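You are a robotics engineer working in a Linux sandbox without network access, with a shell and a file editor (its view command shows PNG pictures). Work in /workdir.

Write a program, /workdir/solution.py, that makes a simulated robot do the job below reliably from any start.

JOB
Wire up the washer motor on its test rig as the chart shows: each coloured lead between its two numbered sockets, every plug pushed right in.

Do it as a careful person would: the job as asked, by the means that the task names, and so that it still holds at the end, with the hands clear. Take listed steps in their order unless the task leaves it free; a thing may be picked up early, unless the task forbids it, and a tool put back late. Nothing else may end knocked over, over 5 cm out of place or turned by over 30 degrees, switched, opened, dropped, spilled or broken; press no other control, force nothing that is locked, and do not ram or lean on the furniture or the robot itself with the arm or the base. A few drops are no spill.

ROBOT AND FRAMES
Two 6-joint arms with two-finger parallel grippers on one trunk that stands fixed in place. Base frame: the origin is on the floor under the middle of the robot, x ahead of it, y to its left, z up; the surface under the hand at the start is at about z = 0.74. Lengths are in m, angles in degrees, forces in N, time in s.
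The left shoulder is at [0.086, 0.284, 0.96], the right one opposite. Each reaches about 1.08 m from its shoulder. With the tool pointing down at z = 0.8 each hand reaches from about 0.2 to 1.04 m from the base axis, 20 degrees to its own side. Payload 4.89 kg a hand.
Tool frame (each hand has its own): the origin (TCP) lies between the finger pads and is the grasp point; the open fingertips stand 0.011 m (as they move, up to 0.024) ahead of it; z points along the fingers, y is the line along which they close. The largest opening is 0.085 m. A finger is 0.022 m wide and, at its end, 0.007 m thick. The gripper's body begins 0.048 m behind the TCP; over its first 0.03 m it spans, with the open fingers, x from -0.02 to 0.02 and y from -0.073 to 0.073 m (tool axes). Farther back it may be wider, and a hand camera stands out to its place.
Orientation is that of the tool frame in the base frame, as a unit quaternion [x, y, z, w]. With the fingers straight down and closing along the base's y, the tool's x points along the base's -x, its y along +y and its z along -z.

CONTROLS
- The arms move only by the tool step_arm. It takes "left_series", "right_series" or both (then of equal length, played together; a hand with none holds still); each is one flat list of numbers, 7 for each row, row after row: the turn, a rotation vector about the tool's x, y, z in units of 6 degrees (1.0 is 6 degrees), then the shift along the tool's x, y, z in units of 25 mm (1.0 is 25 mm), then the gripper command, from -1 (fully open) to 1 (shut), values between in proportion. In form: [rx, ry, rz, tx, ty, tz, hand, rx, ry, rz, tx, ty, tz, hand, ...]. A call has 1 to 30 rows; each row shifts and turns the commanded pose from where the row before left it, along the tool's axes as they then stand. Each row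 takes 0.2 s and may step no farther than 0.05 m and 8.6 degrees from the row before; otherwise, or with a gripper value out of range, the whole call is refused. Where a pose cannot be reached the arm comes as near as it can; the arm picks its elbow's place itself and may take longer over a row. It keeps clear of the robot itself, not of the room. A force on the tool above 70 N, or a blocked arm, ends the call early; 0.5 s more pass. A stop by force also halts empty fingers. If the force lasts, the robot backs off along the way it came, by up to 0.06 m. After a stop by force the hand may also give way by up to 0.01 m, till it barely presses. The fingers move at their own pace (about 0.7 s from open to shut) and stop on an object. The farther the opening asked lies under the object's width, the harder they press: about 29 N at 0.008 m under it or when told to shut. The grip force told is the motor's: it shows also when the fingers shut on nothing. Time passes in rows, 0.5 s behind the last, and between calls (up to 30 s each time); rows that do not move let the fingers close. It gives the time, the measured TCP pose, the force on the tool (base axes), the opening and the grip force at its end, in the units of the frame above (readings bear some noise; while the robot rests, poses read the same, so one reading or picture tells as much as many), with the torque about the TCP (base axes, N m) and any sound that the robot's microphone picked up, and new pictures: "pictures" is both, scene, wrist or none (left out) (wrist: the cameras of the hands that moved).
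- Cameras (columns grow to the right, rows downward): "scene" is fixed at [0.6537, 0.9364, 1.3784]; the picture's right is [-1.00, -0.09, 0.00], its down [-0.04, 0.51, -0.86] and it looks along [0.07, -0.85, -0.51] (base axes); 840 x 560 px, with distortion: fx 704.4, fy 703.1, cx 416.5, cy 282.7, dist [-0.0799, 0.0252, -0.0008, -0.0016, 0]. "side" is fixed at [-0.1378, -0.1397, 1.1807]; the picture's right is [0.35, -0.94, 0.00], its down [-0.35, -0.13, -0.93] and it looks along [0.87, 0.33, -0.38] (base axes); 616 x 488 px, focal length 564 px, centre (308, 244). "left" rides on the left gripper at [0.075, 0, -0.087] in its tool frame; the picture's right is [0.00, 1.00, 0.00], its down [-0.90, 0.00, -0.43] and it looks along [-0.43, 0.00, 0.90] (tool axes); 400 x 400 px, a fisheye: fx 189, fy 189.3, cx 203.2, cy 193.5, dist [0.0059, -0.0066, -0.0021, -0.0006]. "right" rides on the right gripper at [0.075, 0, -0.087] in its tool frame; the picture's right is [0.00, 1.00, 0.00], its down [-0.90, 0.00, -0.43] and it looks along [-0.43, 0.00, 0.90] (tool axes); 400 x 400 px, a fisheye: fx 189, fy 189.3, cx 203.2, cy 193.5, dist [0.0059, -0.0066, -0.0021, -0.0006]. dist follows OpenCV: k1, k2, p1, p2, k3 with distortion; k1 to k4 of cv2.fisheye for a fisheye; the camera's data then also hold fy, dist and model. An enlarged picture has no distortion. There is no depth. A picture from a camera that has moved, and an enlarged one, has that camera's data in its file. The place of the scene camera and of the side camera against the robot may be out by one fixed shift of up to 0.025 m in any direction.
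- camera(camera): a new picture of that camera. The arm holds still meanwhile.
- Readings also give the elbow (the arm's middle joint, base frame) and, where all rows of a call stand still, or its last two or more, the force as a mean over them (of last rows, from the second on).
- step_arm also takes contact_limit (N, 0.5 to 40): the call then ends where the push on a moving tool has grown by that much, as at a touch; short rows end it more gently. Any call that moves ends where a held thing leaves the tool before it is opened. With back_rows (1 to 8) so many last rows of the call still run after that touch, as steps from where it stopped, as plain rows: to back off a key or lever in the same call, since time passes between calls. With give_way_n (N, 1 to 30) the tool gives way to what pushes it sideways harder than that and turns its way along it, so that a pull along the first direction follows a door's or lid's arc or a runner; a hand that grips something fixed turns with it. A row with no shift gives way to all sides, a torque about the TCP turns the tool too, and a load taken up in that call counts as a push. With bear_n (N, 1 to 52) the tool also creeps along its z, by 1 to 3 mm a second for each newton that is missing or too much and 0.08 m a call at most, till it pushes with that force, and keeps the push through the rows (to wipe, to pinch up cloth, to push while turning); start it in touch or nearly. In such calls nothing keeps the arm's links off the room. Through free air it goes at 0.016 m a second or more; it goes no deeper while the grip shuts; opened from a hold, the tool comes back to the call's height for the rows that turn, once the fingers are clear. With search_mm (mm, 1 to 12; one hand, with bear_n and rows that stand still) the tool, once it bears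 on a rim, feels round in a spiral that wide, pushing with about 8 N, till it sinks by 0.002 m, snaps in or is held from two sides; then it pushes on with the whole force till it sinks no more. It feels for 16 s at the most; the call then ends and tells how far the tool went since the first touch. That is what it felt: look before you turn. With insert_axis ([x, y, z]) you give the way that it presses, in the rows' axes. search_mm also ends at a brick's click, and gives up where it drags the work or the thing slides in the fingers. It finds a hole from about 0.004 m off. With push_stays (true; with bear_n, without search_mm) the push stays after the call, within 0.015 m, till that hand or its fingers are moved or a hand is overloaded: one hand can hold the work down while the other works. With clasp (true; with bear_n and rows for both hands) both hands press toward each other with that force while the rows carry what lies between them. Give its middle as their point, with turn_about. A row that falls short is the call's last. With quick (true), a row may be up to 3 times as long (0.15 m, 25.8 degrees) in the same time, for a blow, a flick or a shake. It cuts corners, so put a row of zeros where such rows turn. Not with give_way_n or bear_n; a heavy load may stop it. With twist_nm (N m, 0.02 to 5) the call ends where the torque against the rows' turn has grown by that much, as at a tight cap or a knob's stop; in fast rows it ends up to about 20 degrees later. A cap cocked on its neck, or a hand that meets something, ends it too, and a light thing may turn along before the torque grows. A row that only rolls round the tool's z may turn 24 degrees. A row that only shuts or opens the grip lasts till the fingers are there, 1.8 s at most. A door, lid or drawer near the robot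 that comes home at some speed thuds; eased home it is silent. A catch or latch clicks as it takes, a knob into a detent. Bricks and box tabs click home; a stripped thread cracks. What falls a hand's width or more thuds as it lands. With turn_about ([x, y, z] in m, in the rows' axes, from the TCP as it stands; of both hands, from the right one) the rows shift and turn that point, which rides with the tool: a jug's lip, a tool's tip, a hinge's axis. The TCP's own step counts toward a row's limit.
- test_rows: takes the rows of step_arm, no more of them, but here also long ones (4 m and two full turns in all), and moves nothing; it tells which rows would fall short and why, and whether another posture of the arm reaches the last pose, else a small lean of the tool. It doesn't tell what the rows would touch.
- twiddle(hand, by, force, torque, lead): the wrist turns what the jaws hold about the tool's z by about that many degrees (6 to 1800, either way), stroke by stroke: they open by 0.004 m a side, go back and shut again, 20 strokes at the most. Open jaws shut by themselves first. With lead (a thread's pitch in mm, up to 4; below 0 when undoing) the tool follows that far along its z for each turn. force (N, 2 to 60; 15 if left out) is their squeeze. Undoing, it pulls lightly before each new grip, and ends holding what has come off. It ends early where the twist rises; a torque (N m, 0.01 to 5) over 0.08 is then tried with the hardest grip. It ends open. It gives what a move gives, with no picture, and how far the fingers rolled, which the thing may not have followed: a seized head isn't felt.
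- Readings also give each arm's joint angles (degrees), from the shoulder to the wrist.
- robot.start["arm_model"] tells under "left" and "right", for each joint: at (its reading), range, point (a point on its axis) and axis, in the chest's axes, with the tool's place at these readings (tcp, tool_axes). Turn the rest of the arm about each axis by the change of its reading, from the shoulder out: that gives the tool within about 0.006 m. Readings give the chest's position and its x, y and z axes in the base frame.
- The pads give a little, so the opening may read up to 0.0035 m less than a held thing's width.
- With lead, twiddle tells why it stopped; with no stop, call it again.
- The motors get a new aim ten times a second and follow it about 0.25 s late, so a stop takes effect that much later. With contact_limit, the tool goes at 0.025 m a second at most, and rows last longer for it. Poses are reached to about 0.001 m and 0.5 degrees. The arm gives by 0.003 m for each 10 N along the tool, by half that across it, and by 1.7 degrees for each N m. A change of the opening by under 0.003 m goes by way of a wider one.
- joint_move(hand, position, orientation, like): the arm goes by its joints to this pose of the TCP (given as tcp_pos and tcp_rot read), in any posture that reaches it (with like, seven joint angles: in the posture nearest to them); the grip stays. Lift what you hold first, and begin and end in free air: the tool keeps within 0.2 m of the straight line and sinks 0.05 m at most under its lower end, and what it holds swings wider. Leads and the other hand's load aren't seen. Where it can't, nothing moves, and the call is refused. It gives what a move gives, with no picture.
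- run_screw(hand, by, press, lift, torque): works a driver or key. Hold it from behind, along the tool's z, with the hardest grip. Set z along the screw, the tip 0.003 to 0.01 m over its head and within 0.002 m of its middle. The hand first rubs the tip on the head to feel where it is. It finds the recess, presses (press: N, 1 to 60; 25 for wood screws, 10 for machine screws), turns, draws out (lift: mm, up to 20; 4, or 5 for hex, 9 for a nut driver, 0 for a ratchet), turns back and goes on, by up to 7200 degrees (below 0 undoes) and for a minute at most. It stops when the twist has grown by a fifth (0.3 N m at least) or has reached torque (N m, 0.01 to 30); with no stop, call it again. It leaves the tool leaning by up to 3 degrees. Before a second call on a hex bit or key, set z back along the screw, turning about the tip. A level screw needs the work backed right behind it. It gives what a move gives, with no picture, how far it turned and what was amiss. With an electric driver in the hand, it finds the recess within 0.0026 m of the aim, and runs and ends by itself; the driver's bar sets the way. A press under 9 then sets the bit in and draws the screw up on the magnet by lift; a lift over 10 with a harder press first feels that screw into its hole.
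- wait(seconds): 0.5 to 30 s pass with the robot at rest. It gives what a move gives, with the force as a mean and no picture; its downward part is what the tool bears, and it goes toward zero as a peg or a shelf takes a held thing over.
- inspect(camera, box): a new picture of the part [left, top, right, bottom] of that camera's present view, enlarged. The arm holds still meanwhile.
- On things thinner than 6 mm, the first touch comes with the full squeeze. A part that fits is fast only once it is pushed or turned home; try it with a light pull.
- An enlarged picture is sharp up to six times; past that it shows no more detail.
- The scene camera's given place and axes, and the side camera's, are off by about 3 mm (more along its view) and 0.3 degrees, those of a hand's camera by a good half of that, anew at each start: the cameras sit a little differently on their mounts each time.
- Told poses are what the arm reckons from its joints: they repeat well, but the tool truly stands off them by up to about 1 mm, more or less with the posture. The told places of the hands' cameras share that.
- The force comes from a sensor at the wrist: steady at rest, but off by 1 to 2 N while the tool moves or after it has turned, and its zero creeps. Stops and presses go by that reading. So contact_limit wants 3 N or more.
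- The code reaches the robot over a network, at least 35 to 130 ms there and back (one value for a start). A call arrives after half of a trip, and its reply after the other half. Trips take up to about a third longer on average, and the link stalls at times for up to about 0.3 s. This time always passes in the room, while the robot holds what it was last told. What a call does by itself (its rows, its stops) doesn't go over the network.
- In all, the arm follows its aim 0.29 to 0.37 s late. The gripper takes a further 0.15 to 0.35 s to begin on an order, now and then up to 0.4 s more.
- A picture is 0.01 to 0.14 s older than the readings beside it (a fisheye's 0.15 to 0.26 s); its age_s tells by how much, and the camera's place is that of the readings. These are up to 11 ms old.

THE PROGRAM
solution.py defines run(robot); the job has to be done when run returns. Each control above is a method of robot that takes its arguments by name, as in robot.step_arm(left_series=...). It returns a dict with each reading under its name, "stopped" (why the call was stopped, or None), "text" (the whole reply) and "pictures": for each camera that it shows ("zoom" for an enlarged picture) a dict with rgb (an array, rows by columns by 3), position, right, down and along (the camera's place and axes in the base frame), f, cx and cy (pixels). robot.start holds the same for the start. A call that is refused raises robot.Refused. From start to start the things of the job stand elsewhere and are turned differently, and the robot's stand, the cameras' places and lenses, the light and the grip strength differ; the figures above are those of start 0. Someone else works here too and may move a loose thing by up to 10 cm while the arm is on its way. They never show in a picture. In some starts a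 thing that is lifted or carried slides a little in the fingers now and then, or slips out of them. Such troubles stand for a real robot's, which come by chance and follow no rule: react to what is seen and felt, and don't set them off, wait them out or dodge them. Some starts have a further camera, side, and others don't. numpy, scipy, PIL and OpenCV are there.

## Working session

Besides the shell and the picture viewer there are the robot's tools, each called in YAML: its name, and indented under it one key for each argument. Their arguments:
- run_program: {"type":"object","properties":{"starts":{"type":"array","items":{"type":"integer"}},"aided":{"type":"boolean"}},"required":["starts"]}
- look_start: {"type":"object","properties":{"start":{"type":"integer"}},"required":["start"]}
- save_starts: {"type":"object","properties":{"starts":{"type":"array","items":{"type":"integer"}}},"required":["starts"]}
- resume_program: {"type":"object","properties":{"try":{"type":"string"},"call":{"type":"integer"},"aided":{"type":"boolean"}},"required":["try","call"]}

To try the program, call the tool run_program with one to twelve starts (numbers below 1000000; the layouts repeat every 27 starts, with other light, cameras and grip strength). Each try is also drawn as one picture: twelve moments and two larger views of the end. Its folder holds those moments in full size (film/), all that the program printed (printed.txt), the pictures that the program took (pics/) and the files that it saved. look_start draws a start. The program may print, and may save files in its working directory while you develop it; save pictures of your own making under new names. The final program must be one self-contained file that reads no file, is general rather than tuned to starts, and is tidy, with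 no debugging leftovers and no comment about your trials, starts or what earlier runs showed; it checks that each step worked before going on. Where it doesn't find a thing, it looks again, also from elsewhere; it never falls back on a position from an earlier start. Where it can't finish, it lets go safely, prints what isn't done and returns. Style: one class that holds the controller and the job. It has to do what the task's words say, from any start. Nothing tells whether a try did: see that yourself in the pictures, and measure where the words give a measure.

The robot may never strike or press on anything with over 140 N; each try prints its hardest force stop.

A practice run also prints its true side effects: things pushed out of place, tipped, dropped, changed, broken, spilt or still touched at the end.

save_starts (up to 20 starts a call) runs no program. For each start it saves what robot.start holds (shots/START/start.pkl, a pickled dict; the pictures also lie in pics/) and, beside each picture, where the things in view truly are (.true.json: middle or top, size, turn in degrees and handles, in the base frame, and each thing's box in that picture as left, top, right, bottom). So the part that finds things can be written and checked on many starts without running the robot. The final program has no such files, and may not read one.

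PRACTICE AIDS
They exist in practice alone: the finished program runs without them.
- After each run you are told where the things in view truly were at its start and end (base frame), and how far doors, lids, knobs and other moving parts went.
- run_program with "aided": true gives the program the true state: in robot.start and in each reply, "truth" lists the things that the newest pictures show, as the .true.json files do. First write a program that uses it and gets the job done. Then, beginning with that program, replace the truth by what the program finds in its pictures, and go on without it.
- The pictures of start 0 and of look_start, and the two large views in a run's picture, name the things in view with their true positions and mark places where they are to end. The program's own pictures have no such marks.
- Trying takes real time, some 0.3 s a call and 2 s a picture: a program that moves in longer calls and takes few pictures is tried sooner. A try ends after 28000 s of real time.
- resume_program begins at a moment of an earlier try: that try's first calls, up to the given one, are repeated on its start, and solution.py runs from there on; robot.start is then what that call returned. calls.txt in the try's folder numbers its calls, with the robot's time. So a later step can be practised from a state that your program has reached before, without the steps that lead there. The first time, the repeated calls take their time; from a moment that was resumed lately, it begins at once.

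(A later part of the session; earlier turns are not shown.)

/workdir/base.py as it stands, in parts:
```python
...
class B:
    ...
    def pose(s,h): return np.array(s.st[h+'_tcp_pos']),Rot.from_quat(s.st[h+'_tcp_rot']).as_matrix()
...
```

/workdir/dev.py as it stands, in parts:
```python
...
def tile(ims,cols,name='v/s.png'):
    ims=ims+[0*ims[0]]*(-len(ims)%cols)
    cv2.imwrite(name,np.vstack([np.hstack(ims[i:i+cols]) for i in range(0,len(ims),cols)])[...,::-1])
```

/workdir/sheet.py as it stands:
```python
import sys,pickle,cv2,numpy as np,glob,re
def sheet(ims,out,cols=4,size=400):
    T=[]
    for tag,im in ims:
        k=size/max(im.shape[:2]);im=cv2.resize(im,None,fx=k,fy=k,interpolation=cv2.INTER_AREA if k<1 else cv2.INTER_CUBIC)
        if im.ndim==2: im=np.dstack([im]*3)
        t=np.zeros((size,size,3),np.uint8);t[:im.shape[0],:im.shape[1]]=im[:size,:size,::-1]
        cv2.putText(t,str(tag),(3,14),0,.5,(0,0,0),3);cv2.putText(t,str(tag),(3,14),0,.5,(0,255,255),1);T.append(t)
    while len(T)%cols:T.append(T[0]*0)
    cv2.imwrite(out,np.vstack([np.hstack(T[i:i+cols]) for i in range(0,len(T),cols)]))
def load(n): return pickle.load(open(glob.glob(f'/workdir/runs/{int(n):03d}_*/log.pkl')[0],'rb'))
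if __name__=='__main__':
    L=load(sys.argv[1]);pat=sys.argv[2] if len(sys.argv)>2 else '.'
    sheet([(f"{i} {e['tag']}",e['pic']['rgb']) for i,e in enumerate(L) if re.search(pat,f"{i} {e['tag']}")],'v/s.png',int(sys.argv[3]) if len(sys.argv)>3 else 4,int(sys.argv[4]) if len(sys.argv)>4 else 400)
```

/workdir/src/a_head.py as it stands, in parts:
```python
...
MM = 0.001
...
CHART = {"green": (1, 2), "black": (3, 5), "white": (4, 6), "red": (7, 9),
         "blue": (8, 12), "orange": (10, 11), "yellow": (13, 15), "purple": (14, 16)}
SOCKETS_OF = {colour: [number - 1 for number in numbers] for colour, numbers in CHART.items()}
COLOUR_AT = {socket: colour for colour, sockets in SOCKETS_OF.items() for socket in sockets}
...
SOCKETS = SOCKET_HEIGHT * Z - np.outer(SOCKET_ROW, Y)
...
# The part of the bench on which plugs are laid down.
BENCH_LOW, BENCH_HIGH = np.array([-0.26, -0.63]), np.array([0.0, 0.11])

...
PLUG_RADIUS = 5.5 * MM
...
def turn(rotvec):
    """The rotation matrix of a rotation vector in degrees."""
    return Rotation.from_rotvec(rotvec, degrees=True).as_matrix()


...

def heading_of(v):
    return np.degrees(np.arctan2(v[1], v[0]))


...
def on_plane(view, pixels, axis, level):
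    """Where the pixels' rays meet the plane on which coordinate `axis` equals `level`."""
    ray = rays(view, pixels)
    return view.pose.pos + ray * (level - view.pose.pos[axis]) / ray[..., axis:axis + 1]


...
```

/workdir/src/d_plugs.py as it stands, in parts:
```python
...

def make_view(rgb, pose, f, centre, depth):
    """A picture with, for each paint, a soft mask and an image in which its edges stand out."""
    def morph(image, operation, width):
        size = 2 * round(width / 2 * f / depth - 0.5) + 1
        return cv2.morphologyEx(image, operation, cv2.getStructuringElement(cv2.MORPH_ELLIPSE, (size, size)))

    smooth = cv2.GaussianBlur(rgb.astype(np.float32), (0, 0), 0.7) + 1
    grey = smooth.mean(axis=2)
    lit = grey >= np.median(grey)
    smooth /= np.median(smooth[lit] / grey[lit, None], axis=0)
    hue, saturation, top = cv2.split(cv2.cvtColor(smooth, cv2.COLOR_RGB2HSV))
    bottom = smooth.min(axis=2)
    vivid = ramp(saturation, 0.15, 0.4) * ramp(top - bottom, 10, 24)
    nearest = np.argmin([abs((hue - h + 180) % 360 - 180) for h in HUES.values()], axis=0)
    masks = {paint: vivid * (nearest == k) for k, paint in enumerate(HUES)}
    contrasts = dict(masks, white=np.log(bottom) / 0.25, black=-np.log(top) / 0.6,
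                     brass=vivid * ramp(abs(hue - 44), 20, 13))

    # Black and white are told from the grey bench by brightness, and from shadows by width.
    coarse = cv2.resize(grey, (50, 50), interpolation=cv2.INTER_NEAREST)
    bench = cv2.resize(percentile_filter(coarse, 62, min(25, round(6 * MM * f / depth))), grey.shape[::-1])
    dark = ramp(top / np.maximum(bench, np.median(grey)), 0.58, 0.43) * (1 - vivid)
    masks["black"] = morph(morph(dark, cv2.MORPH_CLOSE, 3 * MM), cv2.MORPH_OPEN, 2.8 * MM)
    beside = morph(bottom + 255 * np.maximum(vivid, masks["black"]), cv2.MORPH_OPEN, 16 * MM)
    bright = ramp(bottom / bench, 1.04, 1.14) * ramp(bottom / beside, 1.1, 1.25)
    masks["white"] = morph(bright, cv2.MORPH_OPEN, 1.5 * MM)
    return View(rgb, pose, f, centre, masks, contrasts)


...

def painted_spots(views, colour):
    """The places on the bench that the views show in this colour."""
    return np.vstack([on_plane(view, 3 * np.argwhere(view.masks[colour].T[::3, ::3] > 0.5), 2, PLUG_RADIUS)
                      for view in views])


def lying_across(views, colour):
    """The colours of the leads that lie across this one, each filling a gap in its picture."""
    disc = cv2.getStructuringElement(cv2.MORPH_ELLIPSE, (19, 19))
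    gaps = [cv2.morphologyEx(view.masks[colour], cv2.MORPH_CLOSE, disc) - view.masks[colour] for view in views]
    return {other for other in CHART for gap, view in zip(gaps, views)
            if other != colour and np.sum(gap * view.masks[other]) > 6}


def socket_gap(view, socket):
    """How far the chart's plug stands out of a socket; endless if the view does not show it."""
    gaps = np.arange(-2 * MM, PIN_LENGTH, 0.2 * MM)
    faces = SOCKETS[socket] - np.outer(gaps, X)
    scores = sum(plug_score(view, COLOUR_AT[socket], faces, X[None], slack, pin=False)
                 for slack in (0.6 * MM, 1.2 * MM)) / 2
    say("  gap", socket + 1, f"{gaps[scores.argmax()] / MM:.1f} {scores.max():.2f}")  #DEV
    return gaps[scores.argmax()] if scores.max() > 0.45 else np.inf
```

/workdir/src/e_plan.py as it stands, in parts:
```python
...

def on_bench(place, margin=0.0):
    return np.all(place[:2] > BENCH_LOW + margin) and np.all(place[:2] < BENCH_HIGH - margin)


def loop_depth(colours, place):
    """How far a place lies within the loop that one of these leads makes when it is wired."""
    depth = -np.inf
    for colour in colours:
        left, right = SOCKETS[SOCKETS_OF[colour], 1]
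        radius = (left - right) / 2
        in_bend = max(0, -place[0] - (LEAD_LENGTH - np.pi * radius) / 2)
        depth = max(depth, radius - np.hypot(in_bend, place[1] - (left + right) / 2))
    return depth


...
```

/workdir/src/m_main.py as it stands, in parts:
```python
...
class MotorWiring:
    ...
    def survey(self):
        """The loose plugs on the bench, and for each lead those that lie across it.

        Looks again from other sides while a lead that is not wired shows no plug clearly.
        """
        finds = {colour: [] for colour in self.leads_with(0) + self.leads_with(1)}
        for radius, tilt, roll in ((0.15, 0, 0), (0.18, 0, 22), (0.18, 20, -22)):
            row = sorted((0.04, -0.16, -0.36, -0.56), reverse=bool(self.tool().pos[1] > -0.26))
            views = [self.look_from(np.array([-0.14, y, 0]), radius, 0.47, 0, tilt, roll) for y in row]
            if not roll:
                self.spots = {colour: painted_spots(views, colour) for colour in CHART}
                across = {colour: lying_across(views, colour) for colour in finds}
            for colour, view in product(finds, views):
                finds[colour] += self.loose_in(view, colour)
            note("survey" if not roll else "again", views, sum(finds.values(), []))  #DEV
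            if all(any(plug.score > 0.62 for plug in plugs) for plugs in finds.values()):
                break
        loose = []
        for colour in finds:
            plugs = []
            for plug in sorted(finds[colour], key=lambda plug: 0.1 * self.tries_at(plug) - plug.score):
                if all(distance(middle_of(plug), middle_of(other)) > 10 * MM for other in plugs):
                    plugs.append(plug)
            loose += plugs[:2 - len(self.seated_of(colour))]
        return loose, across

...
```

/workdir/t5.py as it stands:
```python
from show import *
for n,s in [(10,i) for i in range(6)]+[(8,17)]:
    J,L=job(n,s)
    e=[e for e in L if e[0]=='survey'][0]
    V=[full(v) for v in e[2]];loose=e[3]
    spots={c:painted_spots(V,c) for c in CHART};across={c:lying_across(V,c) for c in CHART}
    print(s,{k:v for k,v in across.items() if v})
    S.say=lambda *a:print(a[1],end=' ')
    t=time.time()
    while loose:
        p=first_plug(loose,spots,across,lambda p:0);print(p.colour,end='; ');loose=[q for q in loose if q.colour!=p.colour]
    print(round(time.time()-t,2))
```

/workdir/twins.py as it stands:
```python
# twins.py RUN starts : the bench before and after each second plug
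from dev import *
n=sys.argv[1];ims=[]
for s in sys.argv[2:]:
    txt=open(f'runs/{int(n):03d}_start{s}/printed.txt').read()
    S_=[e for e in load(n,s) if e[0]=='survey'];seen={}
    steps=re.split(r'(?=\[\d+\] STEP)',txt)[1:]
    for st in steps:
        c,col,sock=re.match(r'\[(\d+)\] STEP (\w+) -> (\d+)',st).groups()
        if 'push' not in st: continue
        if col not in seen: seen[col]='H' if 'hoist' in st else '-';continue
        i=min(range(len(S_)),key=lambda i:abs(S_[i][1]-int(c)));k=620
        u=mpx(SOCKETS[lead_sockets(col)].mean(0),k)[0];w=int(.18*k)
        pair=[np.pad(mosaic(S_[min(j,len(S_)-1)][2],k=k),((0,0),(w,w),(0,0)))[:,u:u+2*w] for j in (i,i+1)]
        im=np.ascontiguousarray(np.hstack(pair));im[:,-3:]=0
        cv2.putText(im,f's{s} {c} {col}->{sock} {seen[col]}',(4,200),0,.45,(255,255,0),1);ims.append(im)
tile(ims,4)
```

```bash
cd /workdir && cat > ed.py <<'E'
H='/workdir/src/a_head.py';R='/workdir/src/b_rings.py';D='/workdir/src/d_plugs.py';P='/workdir/src/e_plan.py';M='/workdir/src/m_main.py'
def sub(path,a,b):
    s=open(path).read();assert s.count(a)==1,(path,s.count(a),a);open(path,'w').write(s.replace(a,b))
def between(path,a,b,new):
    s=open(path).read();i=s.index(a);j=s.index(b,i+1);open(path,'w').write(s[:i]+new+s[j:])
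E
python3 - <<'E'
from ed import *
between(D,'def painted_spots','def socket_gap','''def lead_mask(view, colour):
    """The pixels of a lead in a wide view, without fringes and specks."""
    mask = cv2.morphologyEx(np.uint8(view.masks[colour] > 0.4), cv2.MORPH_OPEN, disc(3))
    _, parts, stats, _ = cv2.connectedComponentsWithStats(mask)
    return mask * (stats[parts, cv2.CC_STAT_AREA] > 90)


def map_leads(views):
    """For each colour, the places on the bench that show it and the leads that lie across it."""
    spots, across = {colour: np.empty((0, 3)) for colour in CHART}, {colour: set() for colour in CHART}
    for view in views:
        places = on_plane(view, np.indices(view.rgb.shape[1::-1]).T, 2, PLUG_RADIUS)
        masks = {colour: lead_mask(view, colour) for colour in CHART}
        for colour, mask in masks.items():
            spots[colour] = np.vstack([spots[colour], places[mask > 0][::7]])
            gaps = (cv2.morphologyEx(mask, cv2.MORPH_CLOSE, disc(21)) > mask) & on_bench(places, -0.02)
            across[colour] |= {other for other in CHART if masks[other][gaps].sum() > 5}
    return spots, across


''')
sub(D,'''        size = 2 * round(width / 2 * f / depth - 0.5) + 1
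        return cv2.morphologyEx(image, operation, cv2.getStructuringElement(cv2.MORPH_ELLIPSE, (size, size)))
''','''        return cv2.morphologyEx(image, operation, disc(2 * round(width / 2 * f / depth - 0.5) + 1))
''')
sub(D,'''def make_view(''','''def disc(size):
    return cv2.getStructuringElement(cv2.MORPH_ELLIPSE, (size, size))


def make_view(''')
between(P,'def on_bench','def loop_depth','')
sub(H,'''def heading_of(''','''def on_bench(places, margin):
    return np.all((places[..., :2] > BENCH_LOW + margin) & (places[..., :2] < BENCH_HIGH - margin), axis=-1)


def heading_of(''')
sub(H,'np.array([0.0, 0.11])','np.array([-0.03, 0.11])')
sub(M,'''                self.spots = {colour: painted_spots(views, colour) for colour in CHART}
                across = {colour: lying_across(views, colour) for colour in finds}
''','''                self.spots, across = map_leads(views)
''')
E
./build.py; sed -i 's/spots={c:painted.*/spots,across=map_leads(V)/' t5.py; python3 t5.py
```

```text
1155 lines
0 {'green': {'orange'}, 'orange': {'green'}}
0.70 green; 0.20 black; 0.20 white; 0.20 orange; 0.20 red; 0.00 blue; 0.00 yellow; 0.00 purple; 0.09
1 {'orange': {'green', 'white'}}
0.54 green; 0.54 white; 0.54 blue; 0.54 orange; 0.54 red; 0.00 black; 0.00 yellow; 0.00 purple; 0.1
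2 {'white': {'green'}, 'red': {'black'}, 'orange': {'purple'}, 'purple': {'orange'}}
1.65 black; 1.65 purple; 1.15 blue; 0.83 orange; 0.83 red; 0.83 green; 0.00 white; 0.00 yellow; 0.12
3 {}
0.00 black; 0.00 green; 0.00 white; 0.00 red; 0.00 yellow; 0.00 purple; 0.00 blue; 0.00 orange; 0.07
4 {'red': {'green'}, 'blue': {'yellow'}, 'orange': {'black'}}
1.31 red; 0.81 green; 0.81 black; 0.81 white; 0.60 orange; 0.40 yellow; 0.40 blue; 0.00 purple; 0.13
5 {'green': {'orange'}, 'orange': {'green'}}
0.50 blue; 0.50 orange; 0.00 white; 0.00 red; 0.00 green; 0.00 black; 0.00 purple; 0.00 yellow; 0.1
17 {}
0.20 white; 0.20 red; 0.20 green; 0.00 black; 0.00 blue; 0.00 orange; 0.00 yellow; 0.00 purple; 0.12
```

run_program:
  starts: [0,1,2,4,5,6,7,8]

```text
start 0: the program ran to its end; ended at 1154 s after 565 calls; force stops 0; side effects: none; picture: runs/011_start0/film.png
truly, at the start (base frame, m): green lead middle [0.726, 0.241, 0.744]; green plug middle [0.817, 0.213, 0.746], turned -116.0 degrees; green plug middle [0.789, 0.185, 0.746], turned -114.0 degrees; black lead middle [0.929, 0.36, 0.743]; black plug middle [0.999, 0.329, 0.746], turned -106.0 degrees; black plug middle [0.987, 0.288, 0.746], turned -106.0 degrees; white lead middle [0.617, 0.06, 0.743]; white plug middle [0.706, 0.042, 0.746], turned -115.0 degrees; white plug middle [0.688, 0.004, 0.746], turned -115.0 degrees; red lead middle [0.82, 0.349, 0.743]; red plug middle [0.91, 0.351, 0.746], turned -103.0 degrees; red plug middle [0.901, 0.31, 0.746], turned -102.0 degrees; blue lead middle [0.495, -0.072, 0.743]; blue plug middle [0.574, -0.112, 0.746], turned -126.0 degrees; blue plug middle [0.549, -0.146, 0.746], turned -126.0 degrees; orange lead middle [0.735, 0.204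, 0.745]
truly, at the end (base frame, m): green lead middle [0.925, 0.222, 0.79]; green plug middle [0.944, 0.208, 0.78], turned 37.0 degrees; green plug middle [0.976, 0.24, 0.78], turned -135.0 degrees; black lead middle [0.89, 0.211, 0.763]; black plug middle [0.866, 0.13, 0.78], turned -135.0 degrees; black plug middle [0.919, 0.187, 0.78], turned -134.0 degrees; white lead middle [0.808, 0.19, 0.776]; white plug middle [0.843, 0.107, 0.78], turned 45.0 degrees; white plug middle [0.898, 0.162, 0.78], turned -135.0 degrees; red lead middle [0.734, 0.116, 0.764]; red plug middle [0.821, 0.085, 0.78], turned -135.0 degrees; red plug middle [0.765, 0.029, 0.78], turned -135.0 degrees; blue lead middle [0.692, 0.051, 0.766]; blue plug middle [0.688, -0.048, 0.78], turned -135.0 degrees; blue plug middle [0.798, 0.062, 0.78], turned -135.0 degrees; orange lead middle [0.668, 0.051, 0.772]

start 1: the program ran to its end; ended at 769 s after 412 calls; force stops 0; side effects: none; picture: runs/011_start1/film.png
truly, at the start (base frame, m): green lead middle [0.717, 0.185, 0.744]; green plug middle [0.807, 0.178, 0.746], turned -108.0 degrees; green plug middle [0.794, 0.138, 0.746], turned -108.0 degrees; black lead middle [0.889, 0.332, 0.743]; black plug middle [0.971, 0.294, 0.746], turned -129.0 degrees; black plug middle [0.944, 0.261, 0.746], turned -129.0 degrees; white lead middle [0.713, 0.08, 0.744]; white plug middle [0.783, 0.027, 0.746], turned -136.0 degrees; white plug middle [0.753, -0.002, 0.746], turned -136.0 degrees; red lead middle [0.803, 0.225, 0.743]; red plug middle [0.893, 0.218, 0.746], turned -108.0 degrees; red plug middle [0.88, 0.178, 0.746], turned -108.0 degrees; blue lead middle [0.436, -0.058, 0.743]; blue plug middle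 [0.525, -0.076, 0.746], turned -115.0 degrees; blue plug middle [0.507, -0.114, 0.746], turned -115.0 degrees; orange lead middle [0.676, 0.146, 0.743]
truly, at the end (base frame, m): green lead middle [0.898, 0.212, 0.772]; green plug middle [0.944, 0.137, 0.78], turned 45.0 degrees; green plug middle [0.976, 0.169, 0.78], turned -135.0 degrees; black lead middle [0.889, 0.332, 0.743]; black plug middle [0.971, 0.294, 0.746], turned -129.0 degrees; black plug middle [0.944, 0.261, 0.746], turned -129.0 degrees; white lead middle [0.815, 0.127, 0.763]; white plug middle [0.898, 0.092, 0.78], turned -135.0 degrees; white plug middle [0.843, 0.036, 0.78], turned -135.0 degrees; red lead middle [0.803, 0.226, 0.743]; red plug middle [0.893, 0.218, 0.746], turned -109.0 degrees; red plug middle [0.88, 0.178, 0.746], turned -109.0 degrees; blue lead middle [0.66, -0.001, 0.753]; blue plug middle [0.687, -0.119, 0.78], turned -135.0 degrees; blue plug middle [0.566, 0.081, 0.746], turned 69.0 degrees; orange lead middle [0.718, 0.151, 0.745]

start 2: the program ran to its end; ended at 628 s after 326 calls; force stops 0; side effects: none; picture: runs/011_start2/film.png
truly, at the start (base frame, m): green lead middle [0.668, 0.281, 0.747]; green plug middle [0.756, 0.274, 0.746], turned -106.0 degrees; green plug middle [0.745, 0.233, 0.746], turned -106.0 degrees; black lead middle [0.816, 0.399, 0.742]; black plug middle [0.867, 0.342, 0.746], turned -131.0 degrees; black plug middle [0.839, 0.31, 0.746], turned -131.0 degrees; white lead middle [0.631, 0.388, 0.743]; white plug middle [0.699, 0.328, 0.746], turned -145.0 degrees; white plug middle [0.664, 0.304, 0.746], turned -145.0 degrees; red lead middle [0.753, 0.45, 0.743]; red plug middle [0.806, 0.378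, 0.746], turned -157.0 degrees; red plug middle [0.768, 0.362, 0.746], turned -157.0 degrees; blue lead middle [0.4, 0.126, 0.743]; blue plug middle [0.471, 0.07, 0.746], turned -142.0 degrees; blue plug middle [0.438, 0.044, 0.746], turned -142.0 degrees; orange lead middle [0.572, 0.253, 0.743]
truly, at the end (base frame, m): green lead middle [0.668, 0.281, 0.746]; green plug middle [0.756, 0.274, 0.746], turned -106.0 degrees; green plug middle [0.745, 0.233, 0.746], turned -106.0 degrees; black lead middle [0.776, 0.293, 0.787]; black plug middle [0.85, 0.256, 0.78], turned 46.0 degrees; black plug middle [0.795, 0.201, 0.78], turned -135.0 degrees; white lead middle [0.631, 0.388, 0.743]; white plug middle [0.699, 0.328, 0.746], turned -145.0 degrees; white plug middle [0.664, 0.304, 0.746], turned -145.0 degrees; red lead middle [0.753, 0.451, 0.743]; red plug middle [0.805, 0.379, 0.746], turned -159.0 degrees; red plug middle [0.768, 0.362, 0.746], turned -157.0 degrees; blue lead middle [0.4, 0.125, 0.743]; blue plug middle [0.471, 0.07, 0.746], turned -140.0 degrees; blue plug middle [0.438, 0.044, 0.746], turned -142.0 degrees; orange lead middle [0.579, 0.178, 0.744]

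start 4: the program ran to its end; ended at 1161 s after 581 calls; force stops 0; side effects: none; picture: runs/011_start4/film.png
truly, at the start (base frame, m): green lead middle [0.795, 0.383, 0.744]; green plug middle [0.829, 0.3, 0.746], turned -167.0 degrees; green plug middle [0.788, 0.293, 0.746], turned -173.0 degrees; black lead middle [0.857, 0.504, 0.743]; black plug middle [0.943, 0.478, 0.746], turned -121.0 degrees; black plug middle [0.922, 0.442, 0.746], turned -121.0 degrees; white lead middle [0.735, 0.238, 0.743]; white plug middle [0.815, 0.195, 0.746], turned -131.0 degrees; white plug middle [0.786, 0.165, 0.746], turned -129.0 degrees; red lead middle [0.843, 0.37, 0.743]; red plug middle [0.931, 0.352, 0.746], turned -116.0 degrees; red plug middle [0.913, 0.313, 0.746], turned -115.0 degrees; blue lead middle [0.47, 0.125, 0.743]; blue plug middle [0.548, 0.08, 0.746], turned -134.0 degrees; blue plug middle [0.519, 0.05, 0.746], turned -133.0 degrees; orange lead middle [0.666, 0.224, 0.743]
truly, at the end (base frame, m): green lead middle [0.9, 0.355, 0.764]; green plug middle [0.976, 0.311, 0.78], turned -135.0 degrees; green plug middle [0.944, 0.278, 0.78], turned -135.0 degrees; black lead middle [0.834, 0.284, 0.769]; black plug middle [0.866, 0.201, 0.78], turned -135.0 degrees; black plug middle [0.921, 0.256, 0.78], turned 45.0 degrees; white lead middle [0.814, 0.267, 0.763]; white plug middle [0.898, 0.233, 0.78], turned -135.0 degrees; white plug middle [0.843, 0.178, 0.78], turned -135.0 degrees; red lead middle [0.734, 0.187, 0.763]; red plug middle [0.821, 0.155, 0.78], turned -135.0 degrees; red plug middle [0.765, 0.1, 0.78], turned -135.0 degrees; blue lead middle [0.732, 0.118, 0.779]; blue plug middle [0.688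, 0.022, 0.78], turned -135.0 degrees; blue plug middle [0.798, 0.133, 0.78], turned -135.0 degrees; orange lead middle [0.668, 0.121, 0.769]

start 5: the program ran to its end; ended at 1360 s after 694 calls; force stops 0; side effects: none; picture: runs/011_start5/film.png
truly, at the start (base frame, m): green lead middle [0.775, 0.205, 0.744]; green plug middle [0.864, 0.216, 0.746], turned -96.0 degrees; green plug middle [0.859, 0.175, 0.746], turned -96.0 degrees; black lead middle [0.71, 0.414, 0.742]; black plug middle [0.784, 0.364, 0.746], turned -138.0 degrees; black plug middle [0.753, 0.336, 0.746], turned -138.0 degrees; white lead middle [0.568, 0.18, 0.743]; white plug middle [0.658, 0.186, 0.746], turned -100.0 degrees; white plug middle [0.651, 0.145, 0.746], turned -99.0 degrees; red lead middle [0.85, 0.376, 0.743]; red plug middle [0.884, 0.293, 0.746], turned -172.0 degrees; red plug middle [0.842, 0.287, 0.746], turned -172.0 degrees; blue lead middle [0.399, 0.054, 0.743]; blue plug middle [0.45, -0.02, 0.746], turned -159.0 degrees; blue plug middle [0.411, -0.035, 0.746], turned -159.0 degrees; orange lead middle [0.731, 0.168, 0.744]
truly, at the end (base frame, m): green lead middle [0.865, 0.248, 0.765]; green plug middle [0.908, 0.172, 0.78], turned 45.0 degrees; green plug middle [0.941, 0.205, 0.78], turned 45.0 degrees; black lead middle [0.799, 0.181, 0.762]; black plug middle [0.886, 0.15, 0.78], turned -135.0 degrees; black plug middle [0.83, 0.094, 0.78], turned -135.0 degrees; white lead middle [0.781, 0.163, 0.763]; white plug middle [0.863, 0.127, 0.78], turned -135.0 degrees; white plug middle [0.808, 0.072, 0.78], turned -135.0 degrees; red lead middle [0.702, 0.084, 0.762]; red plug middle [0.785, 0.049, 0.78], turned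 -135.0 degrees; red plug middle [0.73, -0.006, 0.78], turned -135.0 degrees; blue lead middle [0.653, 0.011, 0.766]; blue plug middle [0.652, -0.084, 0.78], turned -135.0 degrees; blue plug middle [0.763, 0.026, 0.78], turned -135.0 degrees; orange lead middle [0.649, 0.019, 0.762]

start 6: the program ran to its end; ended at 1279 s after 658 calls; force stops 0; side effects: none; picture: runs/011_start6/film.png
truly, at the start (base frame, m): green lead middle [0.714, 0.231, 0.743]; green plug middle [0.785, 0.176, 0.746], turned -141.0 degrees; green plug middle [0.752, 0.15, 0.746], turned -141.0 degrees; black lead middle [0.813, 0.443, 0.743]; black plug middle [0.884, 0.388, 0.746], turned -141.0 degrees; black plug middle [0.852, 0.361, 0.746], turned -141.0 degrees; white lead middle [0.616, 0.065, 0.744]; white plug middle [0.7, 0.029, 0.746], turned -126.0 degrees; white plug middle [0.674, -0.001, 0.746], turned -124.0 degrees; red lead middle [0.818, 0.284, 0.743]; red plug middle [0.89, 0.23, 0.746], turned -140.0 degrees; red plug middle [0.858, 0.203, 0.746], turned -140.0 degrees; blue lead middle [0.378, 0.0, 0.743]; blue plug middle [0.461, -0.034, 0.746], turned -126.0 degrees; blue plug middle [0.436, -0.068, 0.746], turned -126.0 degrees; orange lead middle [0.581, 0.03, 0.744]
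truly, at the end (base frame, m): green lead middle [0.865, 0.248, 0.764]; green plug middle [0.941, 0.205, 0.78], turned -135.0 degrees; green plug middle [0.908, 0.172, 0.78], turned -135.0 degrees; black lead middle [0.798, 0.182, 0.766]; black plug middle [0.886, 0.15, 0.78], turned -135.0 degrees; black plug middle [0.831, 0.094, 0.78], turned -135.0 degrees; white lead middle [0.776, 0.157, 0.771]; white plug middle [0.808, 0.072, 0.78], turned 45.0 degrees; white plug middle [0.863, 0.127, 0.78], turned -135.0 degrees; red lead middle [0.698, 0.081, 0.763]; red plug middle [0.785, 0.049, 0.78], turned -135.0 degrees; red plug middle [0.73, -0.006, 0.78], turned -135.0 degrees; blue lead middle [0.653, 0.026, 0.768]; blue plug middle [0.763, 0.027, 0.78], turned -135.0 degrees; blue plug middle [0.652, -0.084, 0.78], turned -135.0 degrees; orange lead middle [0.631, 0.014, 0.763]

start 7: the program ran to its end; ended at 1314 s after 689 calls; force stops 0; side effects: none; picture: runs/011_start7/film.png
truly, at the start (base frame, m): green lead middle [0.729, 0.345, 0.743]; green plug middle [0.789, 0.275, 0.746], turned -174.0 degrees; green plug middle [0.747, 0.271, 0.746], turned -174.0 degrees; black lead middle [0.885, 0.4, 0.743]; black plug middle [0.975, 0.392, 0.746], turned -109.0 degrees; black plug middle [0.961, 0.352, 0.746], turned -109.0 degrees; white lead middle [0.606, 0.322, 0.743]; white plug middle [0.661, 0.251, 0.746], turned -156.0 degrees; white plug middle [0.623, 0.234, 0.746], turned -156.0 degrees; red lead middle [0.677, 0.433, 0.743]; red plug middle [0.763, 0.407, 0.746], turned -120.0 degrees; red plug middle [0.742, 0.37, 0.746], turned -120.0 degrees; blue lead middle [0.477, -0.012, 0.743]; blue plug middle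 [0.514, -0.094, 0.746], turned -169.0 degrees; blue plug middle [0.473, -0.102, 0.746], turned -169.0 degrees; orange lead middle [0.661, 0.189, 0.743]
truly, at the end (base frame, m): green lead middle [0.863, 0.267, 0.762]; green plug middle [0.908, 0.243, 0.78], turned -135.0 degrees; green plug middle [0.941, 0.275, 0.78], turned -135.0 degrees; black lead middle [0.799, 0.252, 0.763]; black plug middle [0.886, 0.22, 0.78], turned -135.0 degrees; black plug middle [0.83, 0.165, 0.78], turned -135.0 degrees; white lead middle [0.776, 0.228, 0.773]; white plug middle [0.808, 0.143, 0.78], turned 45.0 degrees; white plug middle [0.863, 0.198, 0.78], turned -135.0 degrees; red lead middle [0.698, 0.152, 0.766]; red plug middle [0.785, 0.12, 0.78], turned -135.0 degrees; red plug middle [0.73, 0.065, 0.78], turned -135.0 degrees; blue lead middle [0.658, 0.099, 0.783]; blue plug middle [0.652, -0.013, 0.78], turned -135.0 degrees; blue plug middle [0.763, 0.097, 0.78], turned 45.0 degrees; orange lead middle [0.644, 0.093, 0.769]

start 8: the program ran to its end; ended at 1051 s after 537 calls; force stops 0; side effects: none; picture: runs/011_start8/film.png
truly, at the start (base frame, m): green lead middle [0.879, 0.246, 0.744]; green plug middle [0.925, 0.168, 0.746], turned -163.0 degrees; green plug middle [0.885, 0.156, 0.746], turned -164.0 degrees; black lead middle [0.886, 0.264, 0.744]; black plug middle [0.977, 0.271, 0.746], turned -98.0 degrees; black plug middle [0.969, 0.229, 0.746], turned -100.0 degrees; white lead middle [0.794, 0.173, 0.743]; white plug middle [0.83, 0.091, 0.746], turned -170.0 degrees; white plug middle [0.789, 0.084, 0.746], turned -170.0 degrees; red lead middle [0.727, 0.297, 0.743]; red plug middle [0.817, 0.292, 0.746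], turned -107.0 degrees; red plug middle [0.805, 0.251, 0.746], turned -107.0 degrees; blue lead middle [0.462, -0.16, 0.743]; blue plug middle [0.552, -0.164, 0.746], turned -106.0 degrees; blue plug middle [0.541, -0.204, 0.746], turned -106.0 degrees; orange lead middle [0.697, 0.117, 0.743]
truly, at the end (base frame, m): green lead middle [0.9, 0.212, 0.762]; green plug middle [0.976, 0.169, 0.78], turned -135.0 degrees; green plug middle [0.944, 0.137, 0.78], turned -135.0 degrees; black lead middle [0.835, 0.146, 0.761]; black plug middle [0.921, 0.114, 0.78], turned -135.0 degrees; black plug middle [0.866, 0.059, 0.78], turned -135.0 degrees; white lead middle [0.814, 0.125, 0.763]; white plug middle [0.898, 0.092, 0.78], turned -135.0 degrees; white plug middle [0.843, 0.036, 0.78], turned -135.0 degrees; red lead middle [0.733, 0.044, 0.774]; red plug middle [0.765, -0.041, 0.78], turned 45.0 degrees; red plug middle [0.821, 0.014, 0.78], turned -135.0 degrees; blue lead middle [0.693, -0.009, 0.777]; blue plug middle [0.688, -0.119, 0.78], turned -135.0 degrees; blue plug middle [0.798, -0.009, 0.78], turned 54.0 degrees; orange lead middle [0.667, -0.021, 0.761]
```

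```bash
cd /workdir && cat > sumr.sh <<'E'
#!/bin/bash
# sumr.sh RUN : one block per start
for d in /workdir/runs/$(printf %03d $1)_*; do echo "== $(basename $d): $(grep -c STEP $d/printed.txt) steps; $(grep -h RESULT $d/printed.txt); $(grep -h REAL $d/printed.txt | cut -c1-9)"
awk '/STEP/{s=$1" "$3" "$4} /SETBACK|TUG|THREADS|PRESS|first touch|CRASH|Error|heard|off aim/{print "   " s " | " $0}' $d/printed.txt | sed -E 's/; the commanded pose.*//; s/ in hand \[[^]]*\]//; s/stopped in row [0-9]+ \(left hand\): //; s/ +/ /g' | cut -c1-${2:-150}; done
E
./sumr.sh 11
```

```text
== 011_start0: 17 steps; [565] RESULT 16 set() 1153.5; REAL 1102
 [34] green 0 | [47] SETBACK the held thing left the tool
 [88] green 1 | [106] text: the left tool went since the first touch: [-0.0036, -0.0034, -0.0025]
 [88] green 1 | [109] off aim [-2.2 -3.6 -4. ] [-0.1 -0.5 0.2] [-48.4 -46. 53.4] [-2.6 1.6 -0.2] [-2.1, 56.5, 0.0, 69.4, 147.1, 68.9, -43.3]
== 011_start1: 17 steps; ; REAL 714.
 [190] blue 1 | [198] SETBACK the hand cannot get at the plug
 [206] blue 1 | [214] SETBACK the hand cannot get at the plug
 [222] blue 1 | [230] SETBACK the hand cannot get at the plug
 [238] blue 1 | [243] text: heard: pop
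 [269] blue 1 | [277] SETBACK the hand cannot get at the plug
 [285] blue 1 | [293] SETBACK the hand cannot get at the plug
 [301] blue 1 | [309] SETBACK the hand cannot get at the plug
 [317] blue 1 | [322] text: heard: pop
 [347] blue 1 | [355] SETBACK the hand cannot get at the plug
 [363] blue 1 | [371] SETBACK the hand cannot get at the plug
 [379] blue 1 | [387] SETBACK the hand cannot get at the plug
 [395] blue 1 | [400] text: heard: pop
 [395] blue 1 | CRASH Traceback (most recent call last):
== 011_start2: 15 steps; ; REAL 602.
 [129] purple 1 | [133] SETBACK the camera cannot be brought to look there
 [141] purple 1 | [145] SETBACK the camera cannot be brought to look there
 [153] purple 1 | [157] SETBACK the camera cannot be brought to look there
 [165] purple 1 | [170] text: heard: pop
 [195] purple 1 | [199] SETBACK the camera cannot be brought to look there
 [207] purple 1 | [211] SETBACK the camera cannot be brought to look there
 [219] purple 1 | [223] SETBACK the camera cannot be brought to look there
 [231] purple 1 | [236] text: heard: pop
 [260] purple 1 | [268] SETBACK the hand cannot get at the plug
 [276] purple 1 | [284] SETBACK the hand cannot get at the plug
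 [292] purple 1 | [300] SETBACK the hand cannot get at the plug
 [308] purple 1 | [313] text: heard: pop
 [308] purple 1 | CRASH Traceback (most recent call last):
== 011_start4: 18 steps; [581] RESULT 16 set() 1161.3; REAL 1052
 [34] orange 0 | [42] plug [ -80.6 -324. 4.9] head -17 pitch 0 score 0.96 cost 0.72 open 11 tilt 0 TUG [-31.7 9.5 -0. ]
 [116] red 0 | [129] SETBACK the held thing left the tool
== 011_start5: 23 steps; [694] RESULT 16 set() 1360.2; REAL 1225
 [216] green 0 | [224] plug [-104.7 -82.8 7.7] head 78 pitch 3 score 0.91 cost 0.79 open 11 tilt 0 TUG [ -6.8 -32.3 -0. ]
 [239] green 0 | [247] plug [-104.5 -113.2 5.4] head 70 pitch -4 score 0.88 cost 1.18 open 11 tilt 0 TUG [-10.9 -30.9 0. ]
 [262] green 0 | [270] plug [-110.1 -140.6 5.5] head 69 pitch -14 score 0.87 cost 1.74 open 11 tilt 0 TUG [-11.1 -30.1 0. ]
 [439] white 1 | [447] SETBACK the hand cannot get at the plug
 [455] white 1 | [463] SETBACK the hand cannot get at the plug
 [471] white 1 | [479] SETBACK the hand cannot get at the plug
 [487] white 1 | [492] text: heard: pop
 [556] purple 0 | [577] text: the left tool went since the first touch: [0.0099, -0.0103, 0.0011] | it sank and bears again, or is held from two sides
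== 011_start6: 25 steps; ; REAL 1149
 [427] purple 1 | [435] SETBACK the hand cannot get at the plug
 [443] purple 1 | [451] SETBACK the hand cannot get at the plug
 [459] purple 1 | [467] SETBACK the hand cannot get at the plug
 [475] purple 1 | [480] text: heard: pop
 [510] purple 1 | [518] SETBACK the hand cannot get at the plug
 [526] purple 1 | [534] SETBACK the hand cannot get at the plug
 [542] purple 1 | [550] SETBACK the hand cannot get at the plug
 [558] purple 1 | [563] text: heard: pop
 [592] purple 1 | [600] SETBACK the hand cannot get at the plug
 [608] purple 1 | [616] SETBACK the hand cannot get at the plug
 [624] purple 1 | [632] SETBACK the hand cannot get at the plug
 [640] purple 1 | [645] text: heard: pop
 [640] purple 1 | CRASH Traceback (most recent call last):
== 011_start7: 24 steps; [689] RESULT 16 set() 1313.8; REAL 1175
 [156] white 0 | [169] SETBACK the held thing left the tool
 [210] orange 1 | [222] SETBACK the fingers do not hold the plug by its barrel
 [232] orange 1 | [244] SETBACK the fingers do not hold the plug by its barrel
 [437] blue 1 | [449] SETBACK the fingers do not hold the plug by its barrel
 [459] blue 1 | [471] SETBACK the fingers do not hold the plug by its barrel
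 [572] yellow 0 | [576] SETBACK the camera cannot be brought to look there
 [584] yellow 0 | [588] SETBACK the camera cannot be brought to look there
 [596] yellow 0 | [603] off aim [0.5 9.1 0.3] [ 0.9 -1.2 -0.1] [-320.4 -749. 288.7] [ 0.5 -1.1 -0.9] [69.2, -0.4, 0.0, 110.5, 109.5, 114.4, 10.9]
 [596] yellow 0 | [604] off aim [0.5 9.4 0.4] [ 1. -1.3 -0.1] [-320.4 -749. 288.7] [ 0.2 -1.2 -0.7] [69.2, -0.5, 0.0, 110.6, 109.6, 114.3, 10.8]
 [596] yellow 0 | [605] off aim [0.5 9.4 0.4] [ 1. -1.3 -0.1] [-320.4 -749. 288.7] [ 0.3 -1.3 -0.8] [69.2, -0.5, 0.0, 110.6, 109.6, 114.3, 10.8]
 [596] yellow 0 | [605] SETBACK the arm falls short of its aim
== 011_start8: 16 steps; [537] RESULT 16 set() 1050.7; REAL 986.
```

```bash
cd /workdir && grep -A22 CRASH runs/011_start1/printed.txt | tail -8 | cut -c1-150; cat > land.py <<'E'
from dev import *
num=lambda s:np.array(s.split(),float)
for d in sorted(glob.glob(f'runs/{int(sys.argv[1]):03d}_*')):
    steps=re.split(r'(?=\[\d+\] STEP)',open(d+'/printed.txt').read())[1:];out=[]
    for a,b in zip(steps,steps[1:]):
        h=re.search(r'hoist \[(.*?)\] (\d+)',a);p=re.search(r'plug \[(.*?)\] head (\S+)',b)
        if h and 'push' in a:
            sa=int(h.group(2))-1;c=COLOUR_AT[sa];side=1 if sa==SOCKETS_OF[c][1] else -1
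            spot=num(h.group(1));t=f'{c[:3]}{"LR"[side<0]} {spot[0]:.0f},{side*(spot[1]-SOCKETS[sa,1]/MM):.0f}>'
            if p:
                face=num(p.group(1));hd=float(p.group(2));mid=face-14*turn(hd*Z)[:,0]
                t+=f'{mid[0]-spot[0]:.0f},{side*(mid[1]-spot[1]):.0f},h{side*hd%360:.0f}'
            out.append(t)
    print(d[9:],' | '.join(out))
E
python3 land.py 11
python3 - <<'E'
from ed import *
p='/workdir/twins.py'
between(p,"        c,col,sock","        i=min",'''        c,col,b=re.match(r'\\[(\\d+)\\] STEP (\\w+) (\\d+)',st).groups()
        go,seen[0]=seen.get(0),'hoist' in st and 'push' in st
        if not go: continue
''')
sub(p,"{col}->{sock} {seen[col]}","{col}")
sub(p,"tile(ims,4)","tile(ims,8)");sub(p,"for j in (i,i+1)","for j in (i,)")
E
python3 twins.py 11 0 1 2 4 5 6 7 8
```

```text
    self.move(*self.route(pose))
    ~~~~~~~~~^^^^^^^^^^^^^^^^^^^
  File "solution.py", line 686, in move
    raise Setback(self.state["stopped"])
<run_path>.Setback: stopped in row 4 (left hand): the held thing left the tool; the commanded pose is now the measured one

REAL 714.3272280693054 CPU 77.51397181600001 {'step_arm': 520.0911767482758, 'inspect': 110.07881498336792} 03:02:08
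                                                                                                                                                      
start0 greR -175,110>-24,-38,h348 | blaL -135,70>-34,-19,h259 | whiR -195,130>2,-45,h104 | bluR -195,100>18,-119,h252 | oraL -195,100>10,-36,h119 | redR -195,100>-14,-10,h105 | yelR -195,100>-9,8,h83 | purR -195,100>-4,-20,h96
start1 greR -155,160>-20,-32,h81 | whiR -125,60>-25,-22,h67 | bluL -205,100> | bluL -205,100> | bluL -205,100>
start2 blaL -205,70>2,12,h185 | purL -185,130> | purL -185,130> | purL -125,120>
start4 oraL -205,90>13,-61,h119 | redR -185,90>-15,-4,h97 | greR -195,100>-12,5,h104 | blaL -195,100>7,-63,h131 | whiR -195,100>-3,5,h102 | bluL -195,100>-2,-26,h256 | yelR -195,100>-26,-14,h219 | purR -195,100>-18,-96,h232
start5 bluR -195,100>1,-54,h234 | oraL -165,70>-21,-60,h244 | redR -185,100>-27,-27,h69 | greR -195,100>-4,-1,h105 | blaL -195,100>-18,-3,h106 | whiL -195,100> | whiR -195,100>-20,-21,h111 | purL -195,100>-5,3,h103 | yelR -195,100>-4,9,h100
start6 redL -195,80>-11,-5,h105 | greR -195,100>-9,7,h102 | blaR -195,100>-15,-1,h105 | whiR -195,100>8,-33,h119 | oraL -195,100>-5,-16,h98 | bluL -195,100>-19,-6,h103 | purL -195,100> | purL -195,100> | purL -185,110>
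start7 greR -175,120>-24,-10,h213 | blaR -185,80>-8,4,h96 | oraL -165,70>21,-35,h114 | whiR -195,100>6,-43,h121 | redL -195,100>-15,2,h106 | bluL -195,100>-1,-39,h98 | purL -195,100>-3,11,h101 | yelL -195,100>-27,-92,h226
start8 greL -195,100>-6,-18,h94 | blaR -205,80>-12,-1,h109 | whiL -195,60>-11,-8,h98 | oraL -195,100>-4,8,h101 | redR -195,100>6,-44,h121 | bluL -195,100>14,-60,h126 | purL -195,100>-11,-1,h105 | yelR -195,100>6,-43,h120Traceback (most recent call last):
  File "/workdir/twins.py", line 13, in <module>
    u=mpx(SOCKETS[lead_sockets(col)].mean(0),k)[0];w=int(.18*k)
                  ^^^^^^^^^^^^
NameError: name 'lead_sockets' is not defined
```

View /workdir/v/s.png

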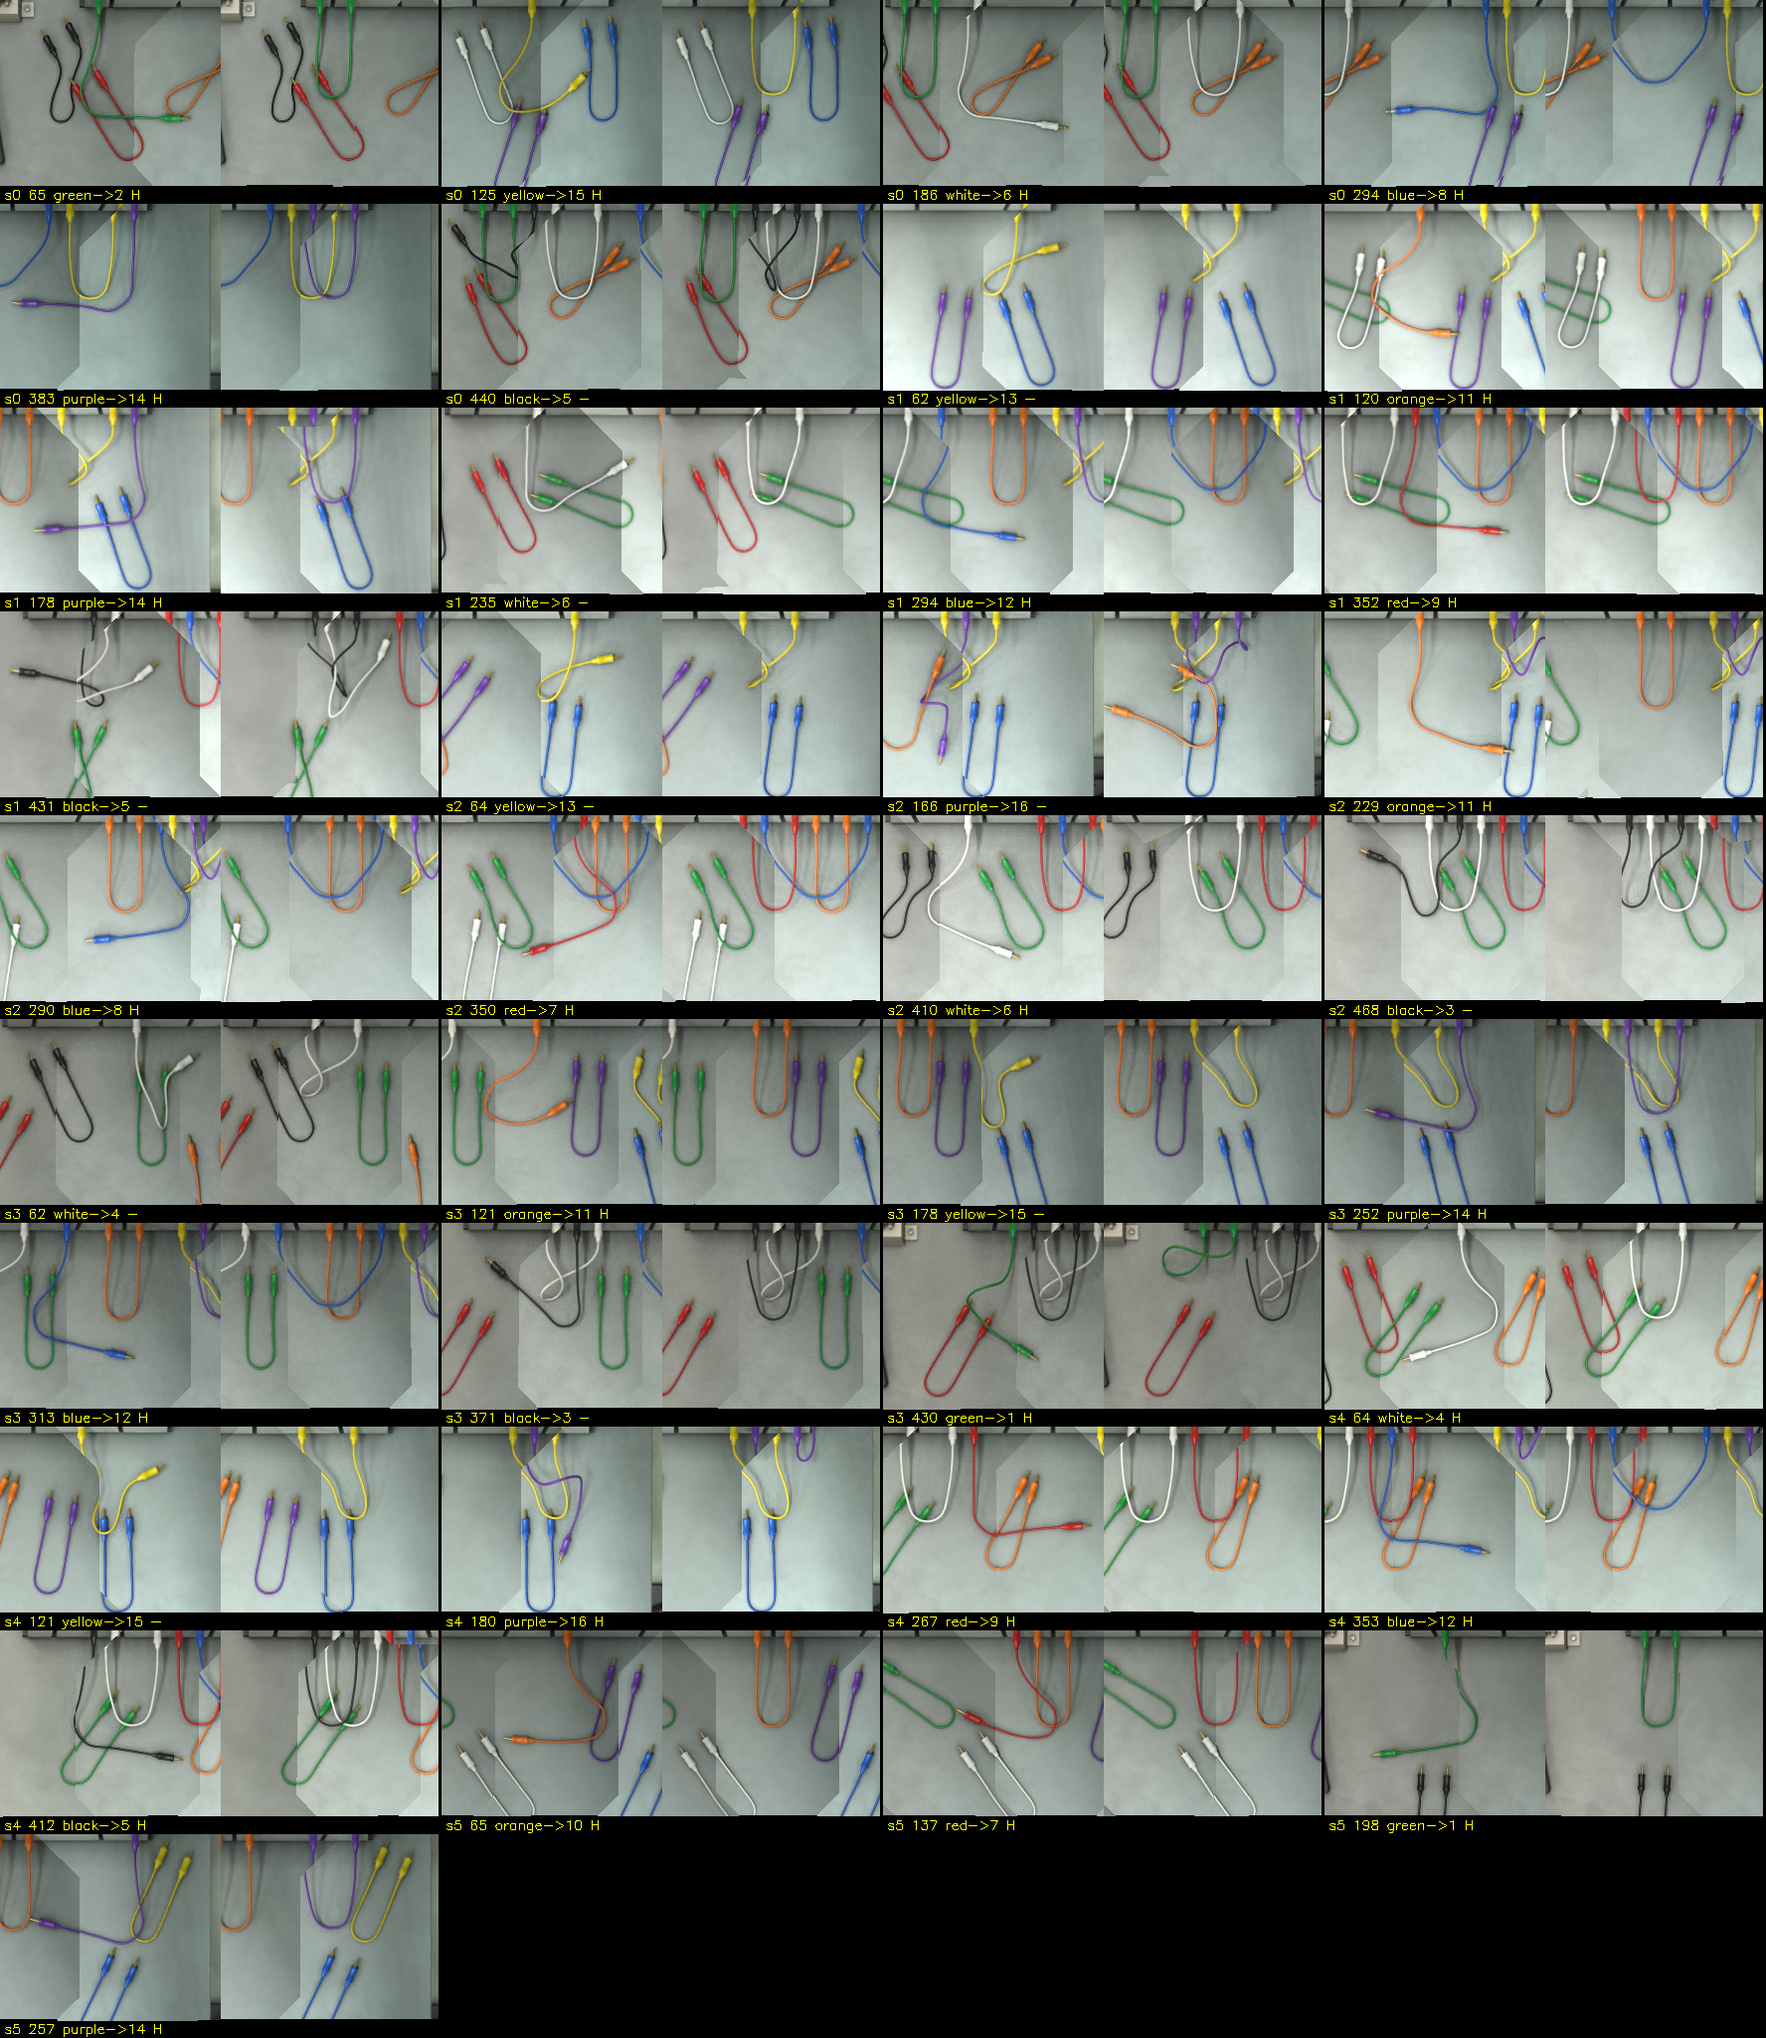

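```bash
cd /workdir && sed -i 's/lead_sockets(col)/SOCKETS_OF[col]/' twins.py && rm v/s.png && python3 twins.py 11 0 1 2 4 5 6
```

```text
(no output)
```

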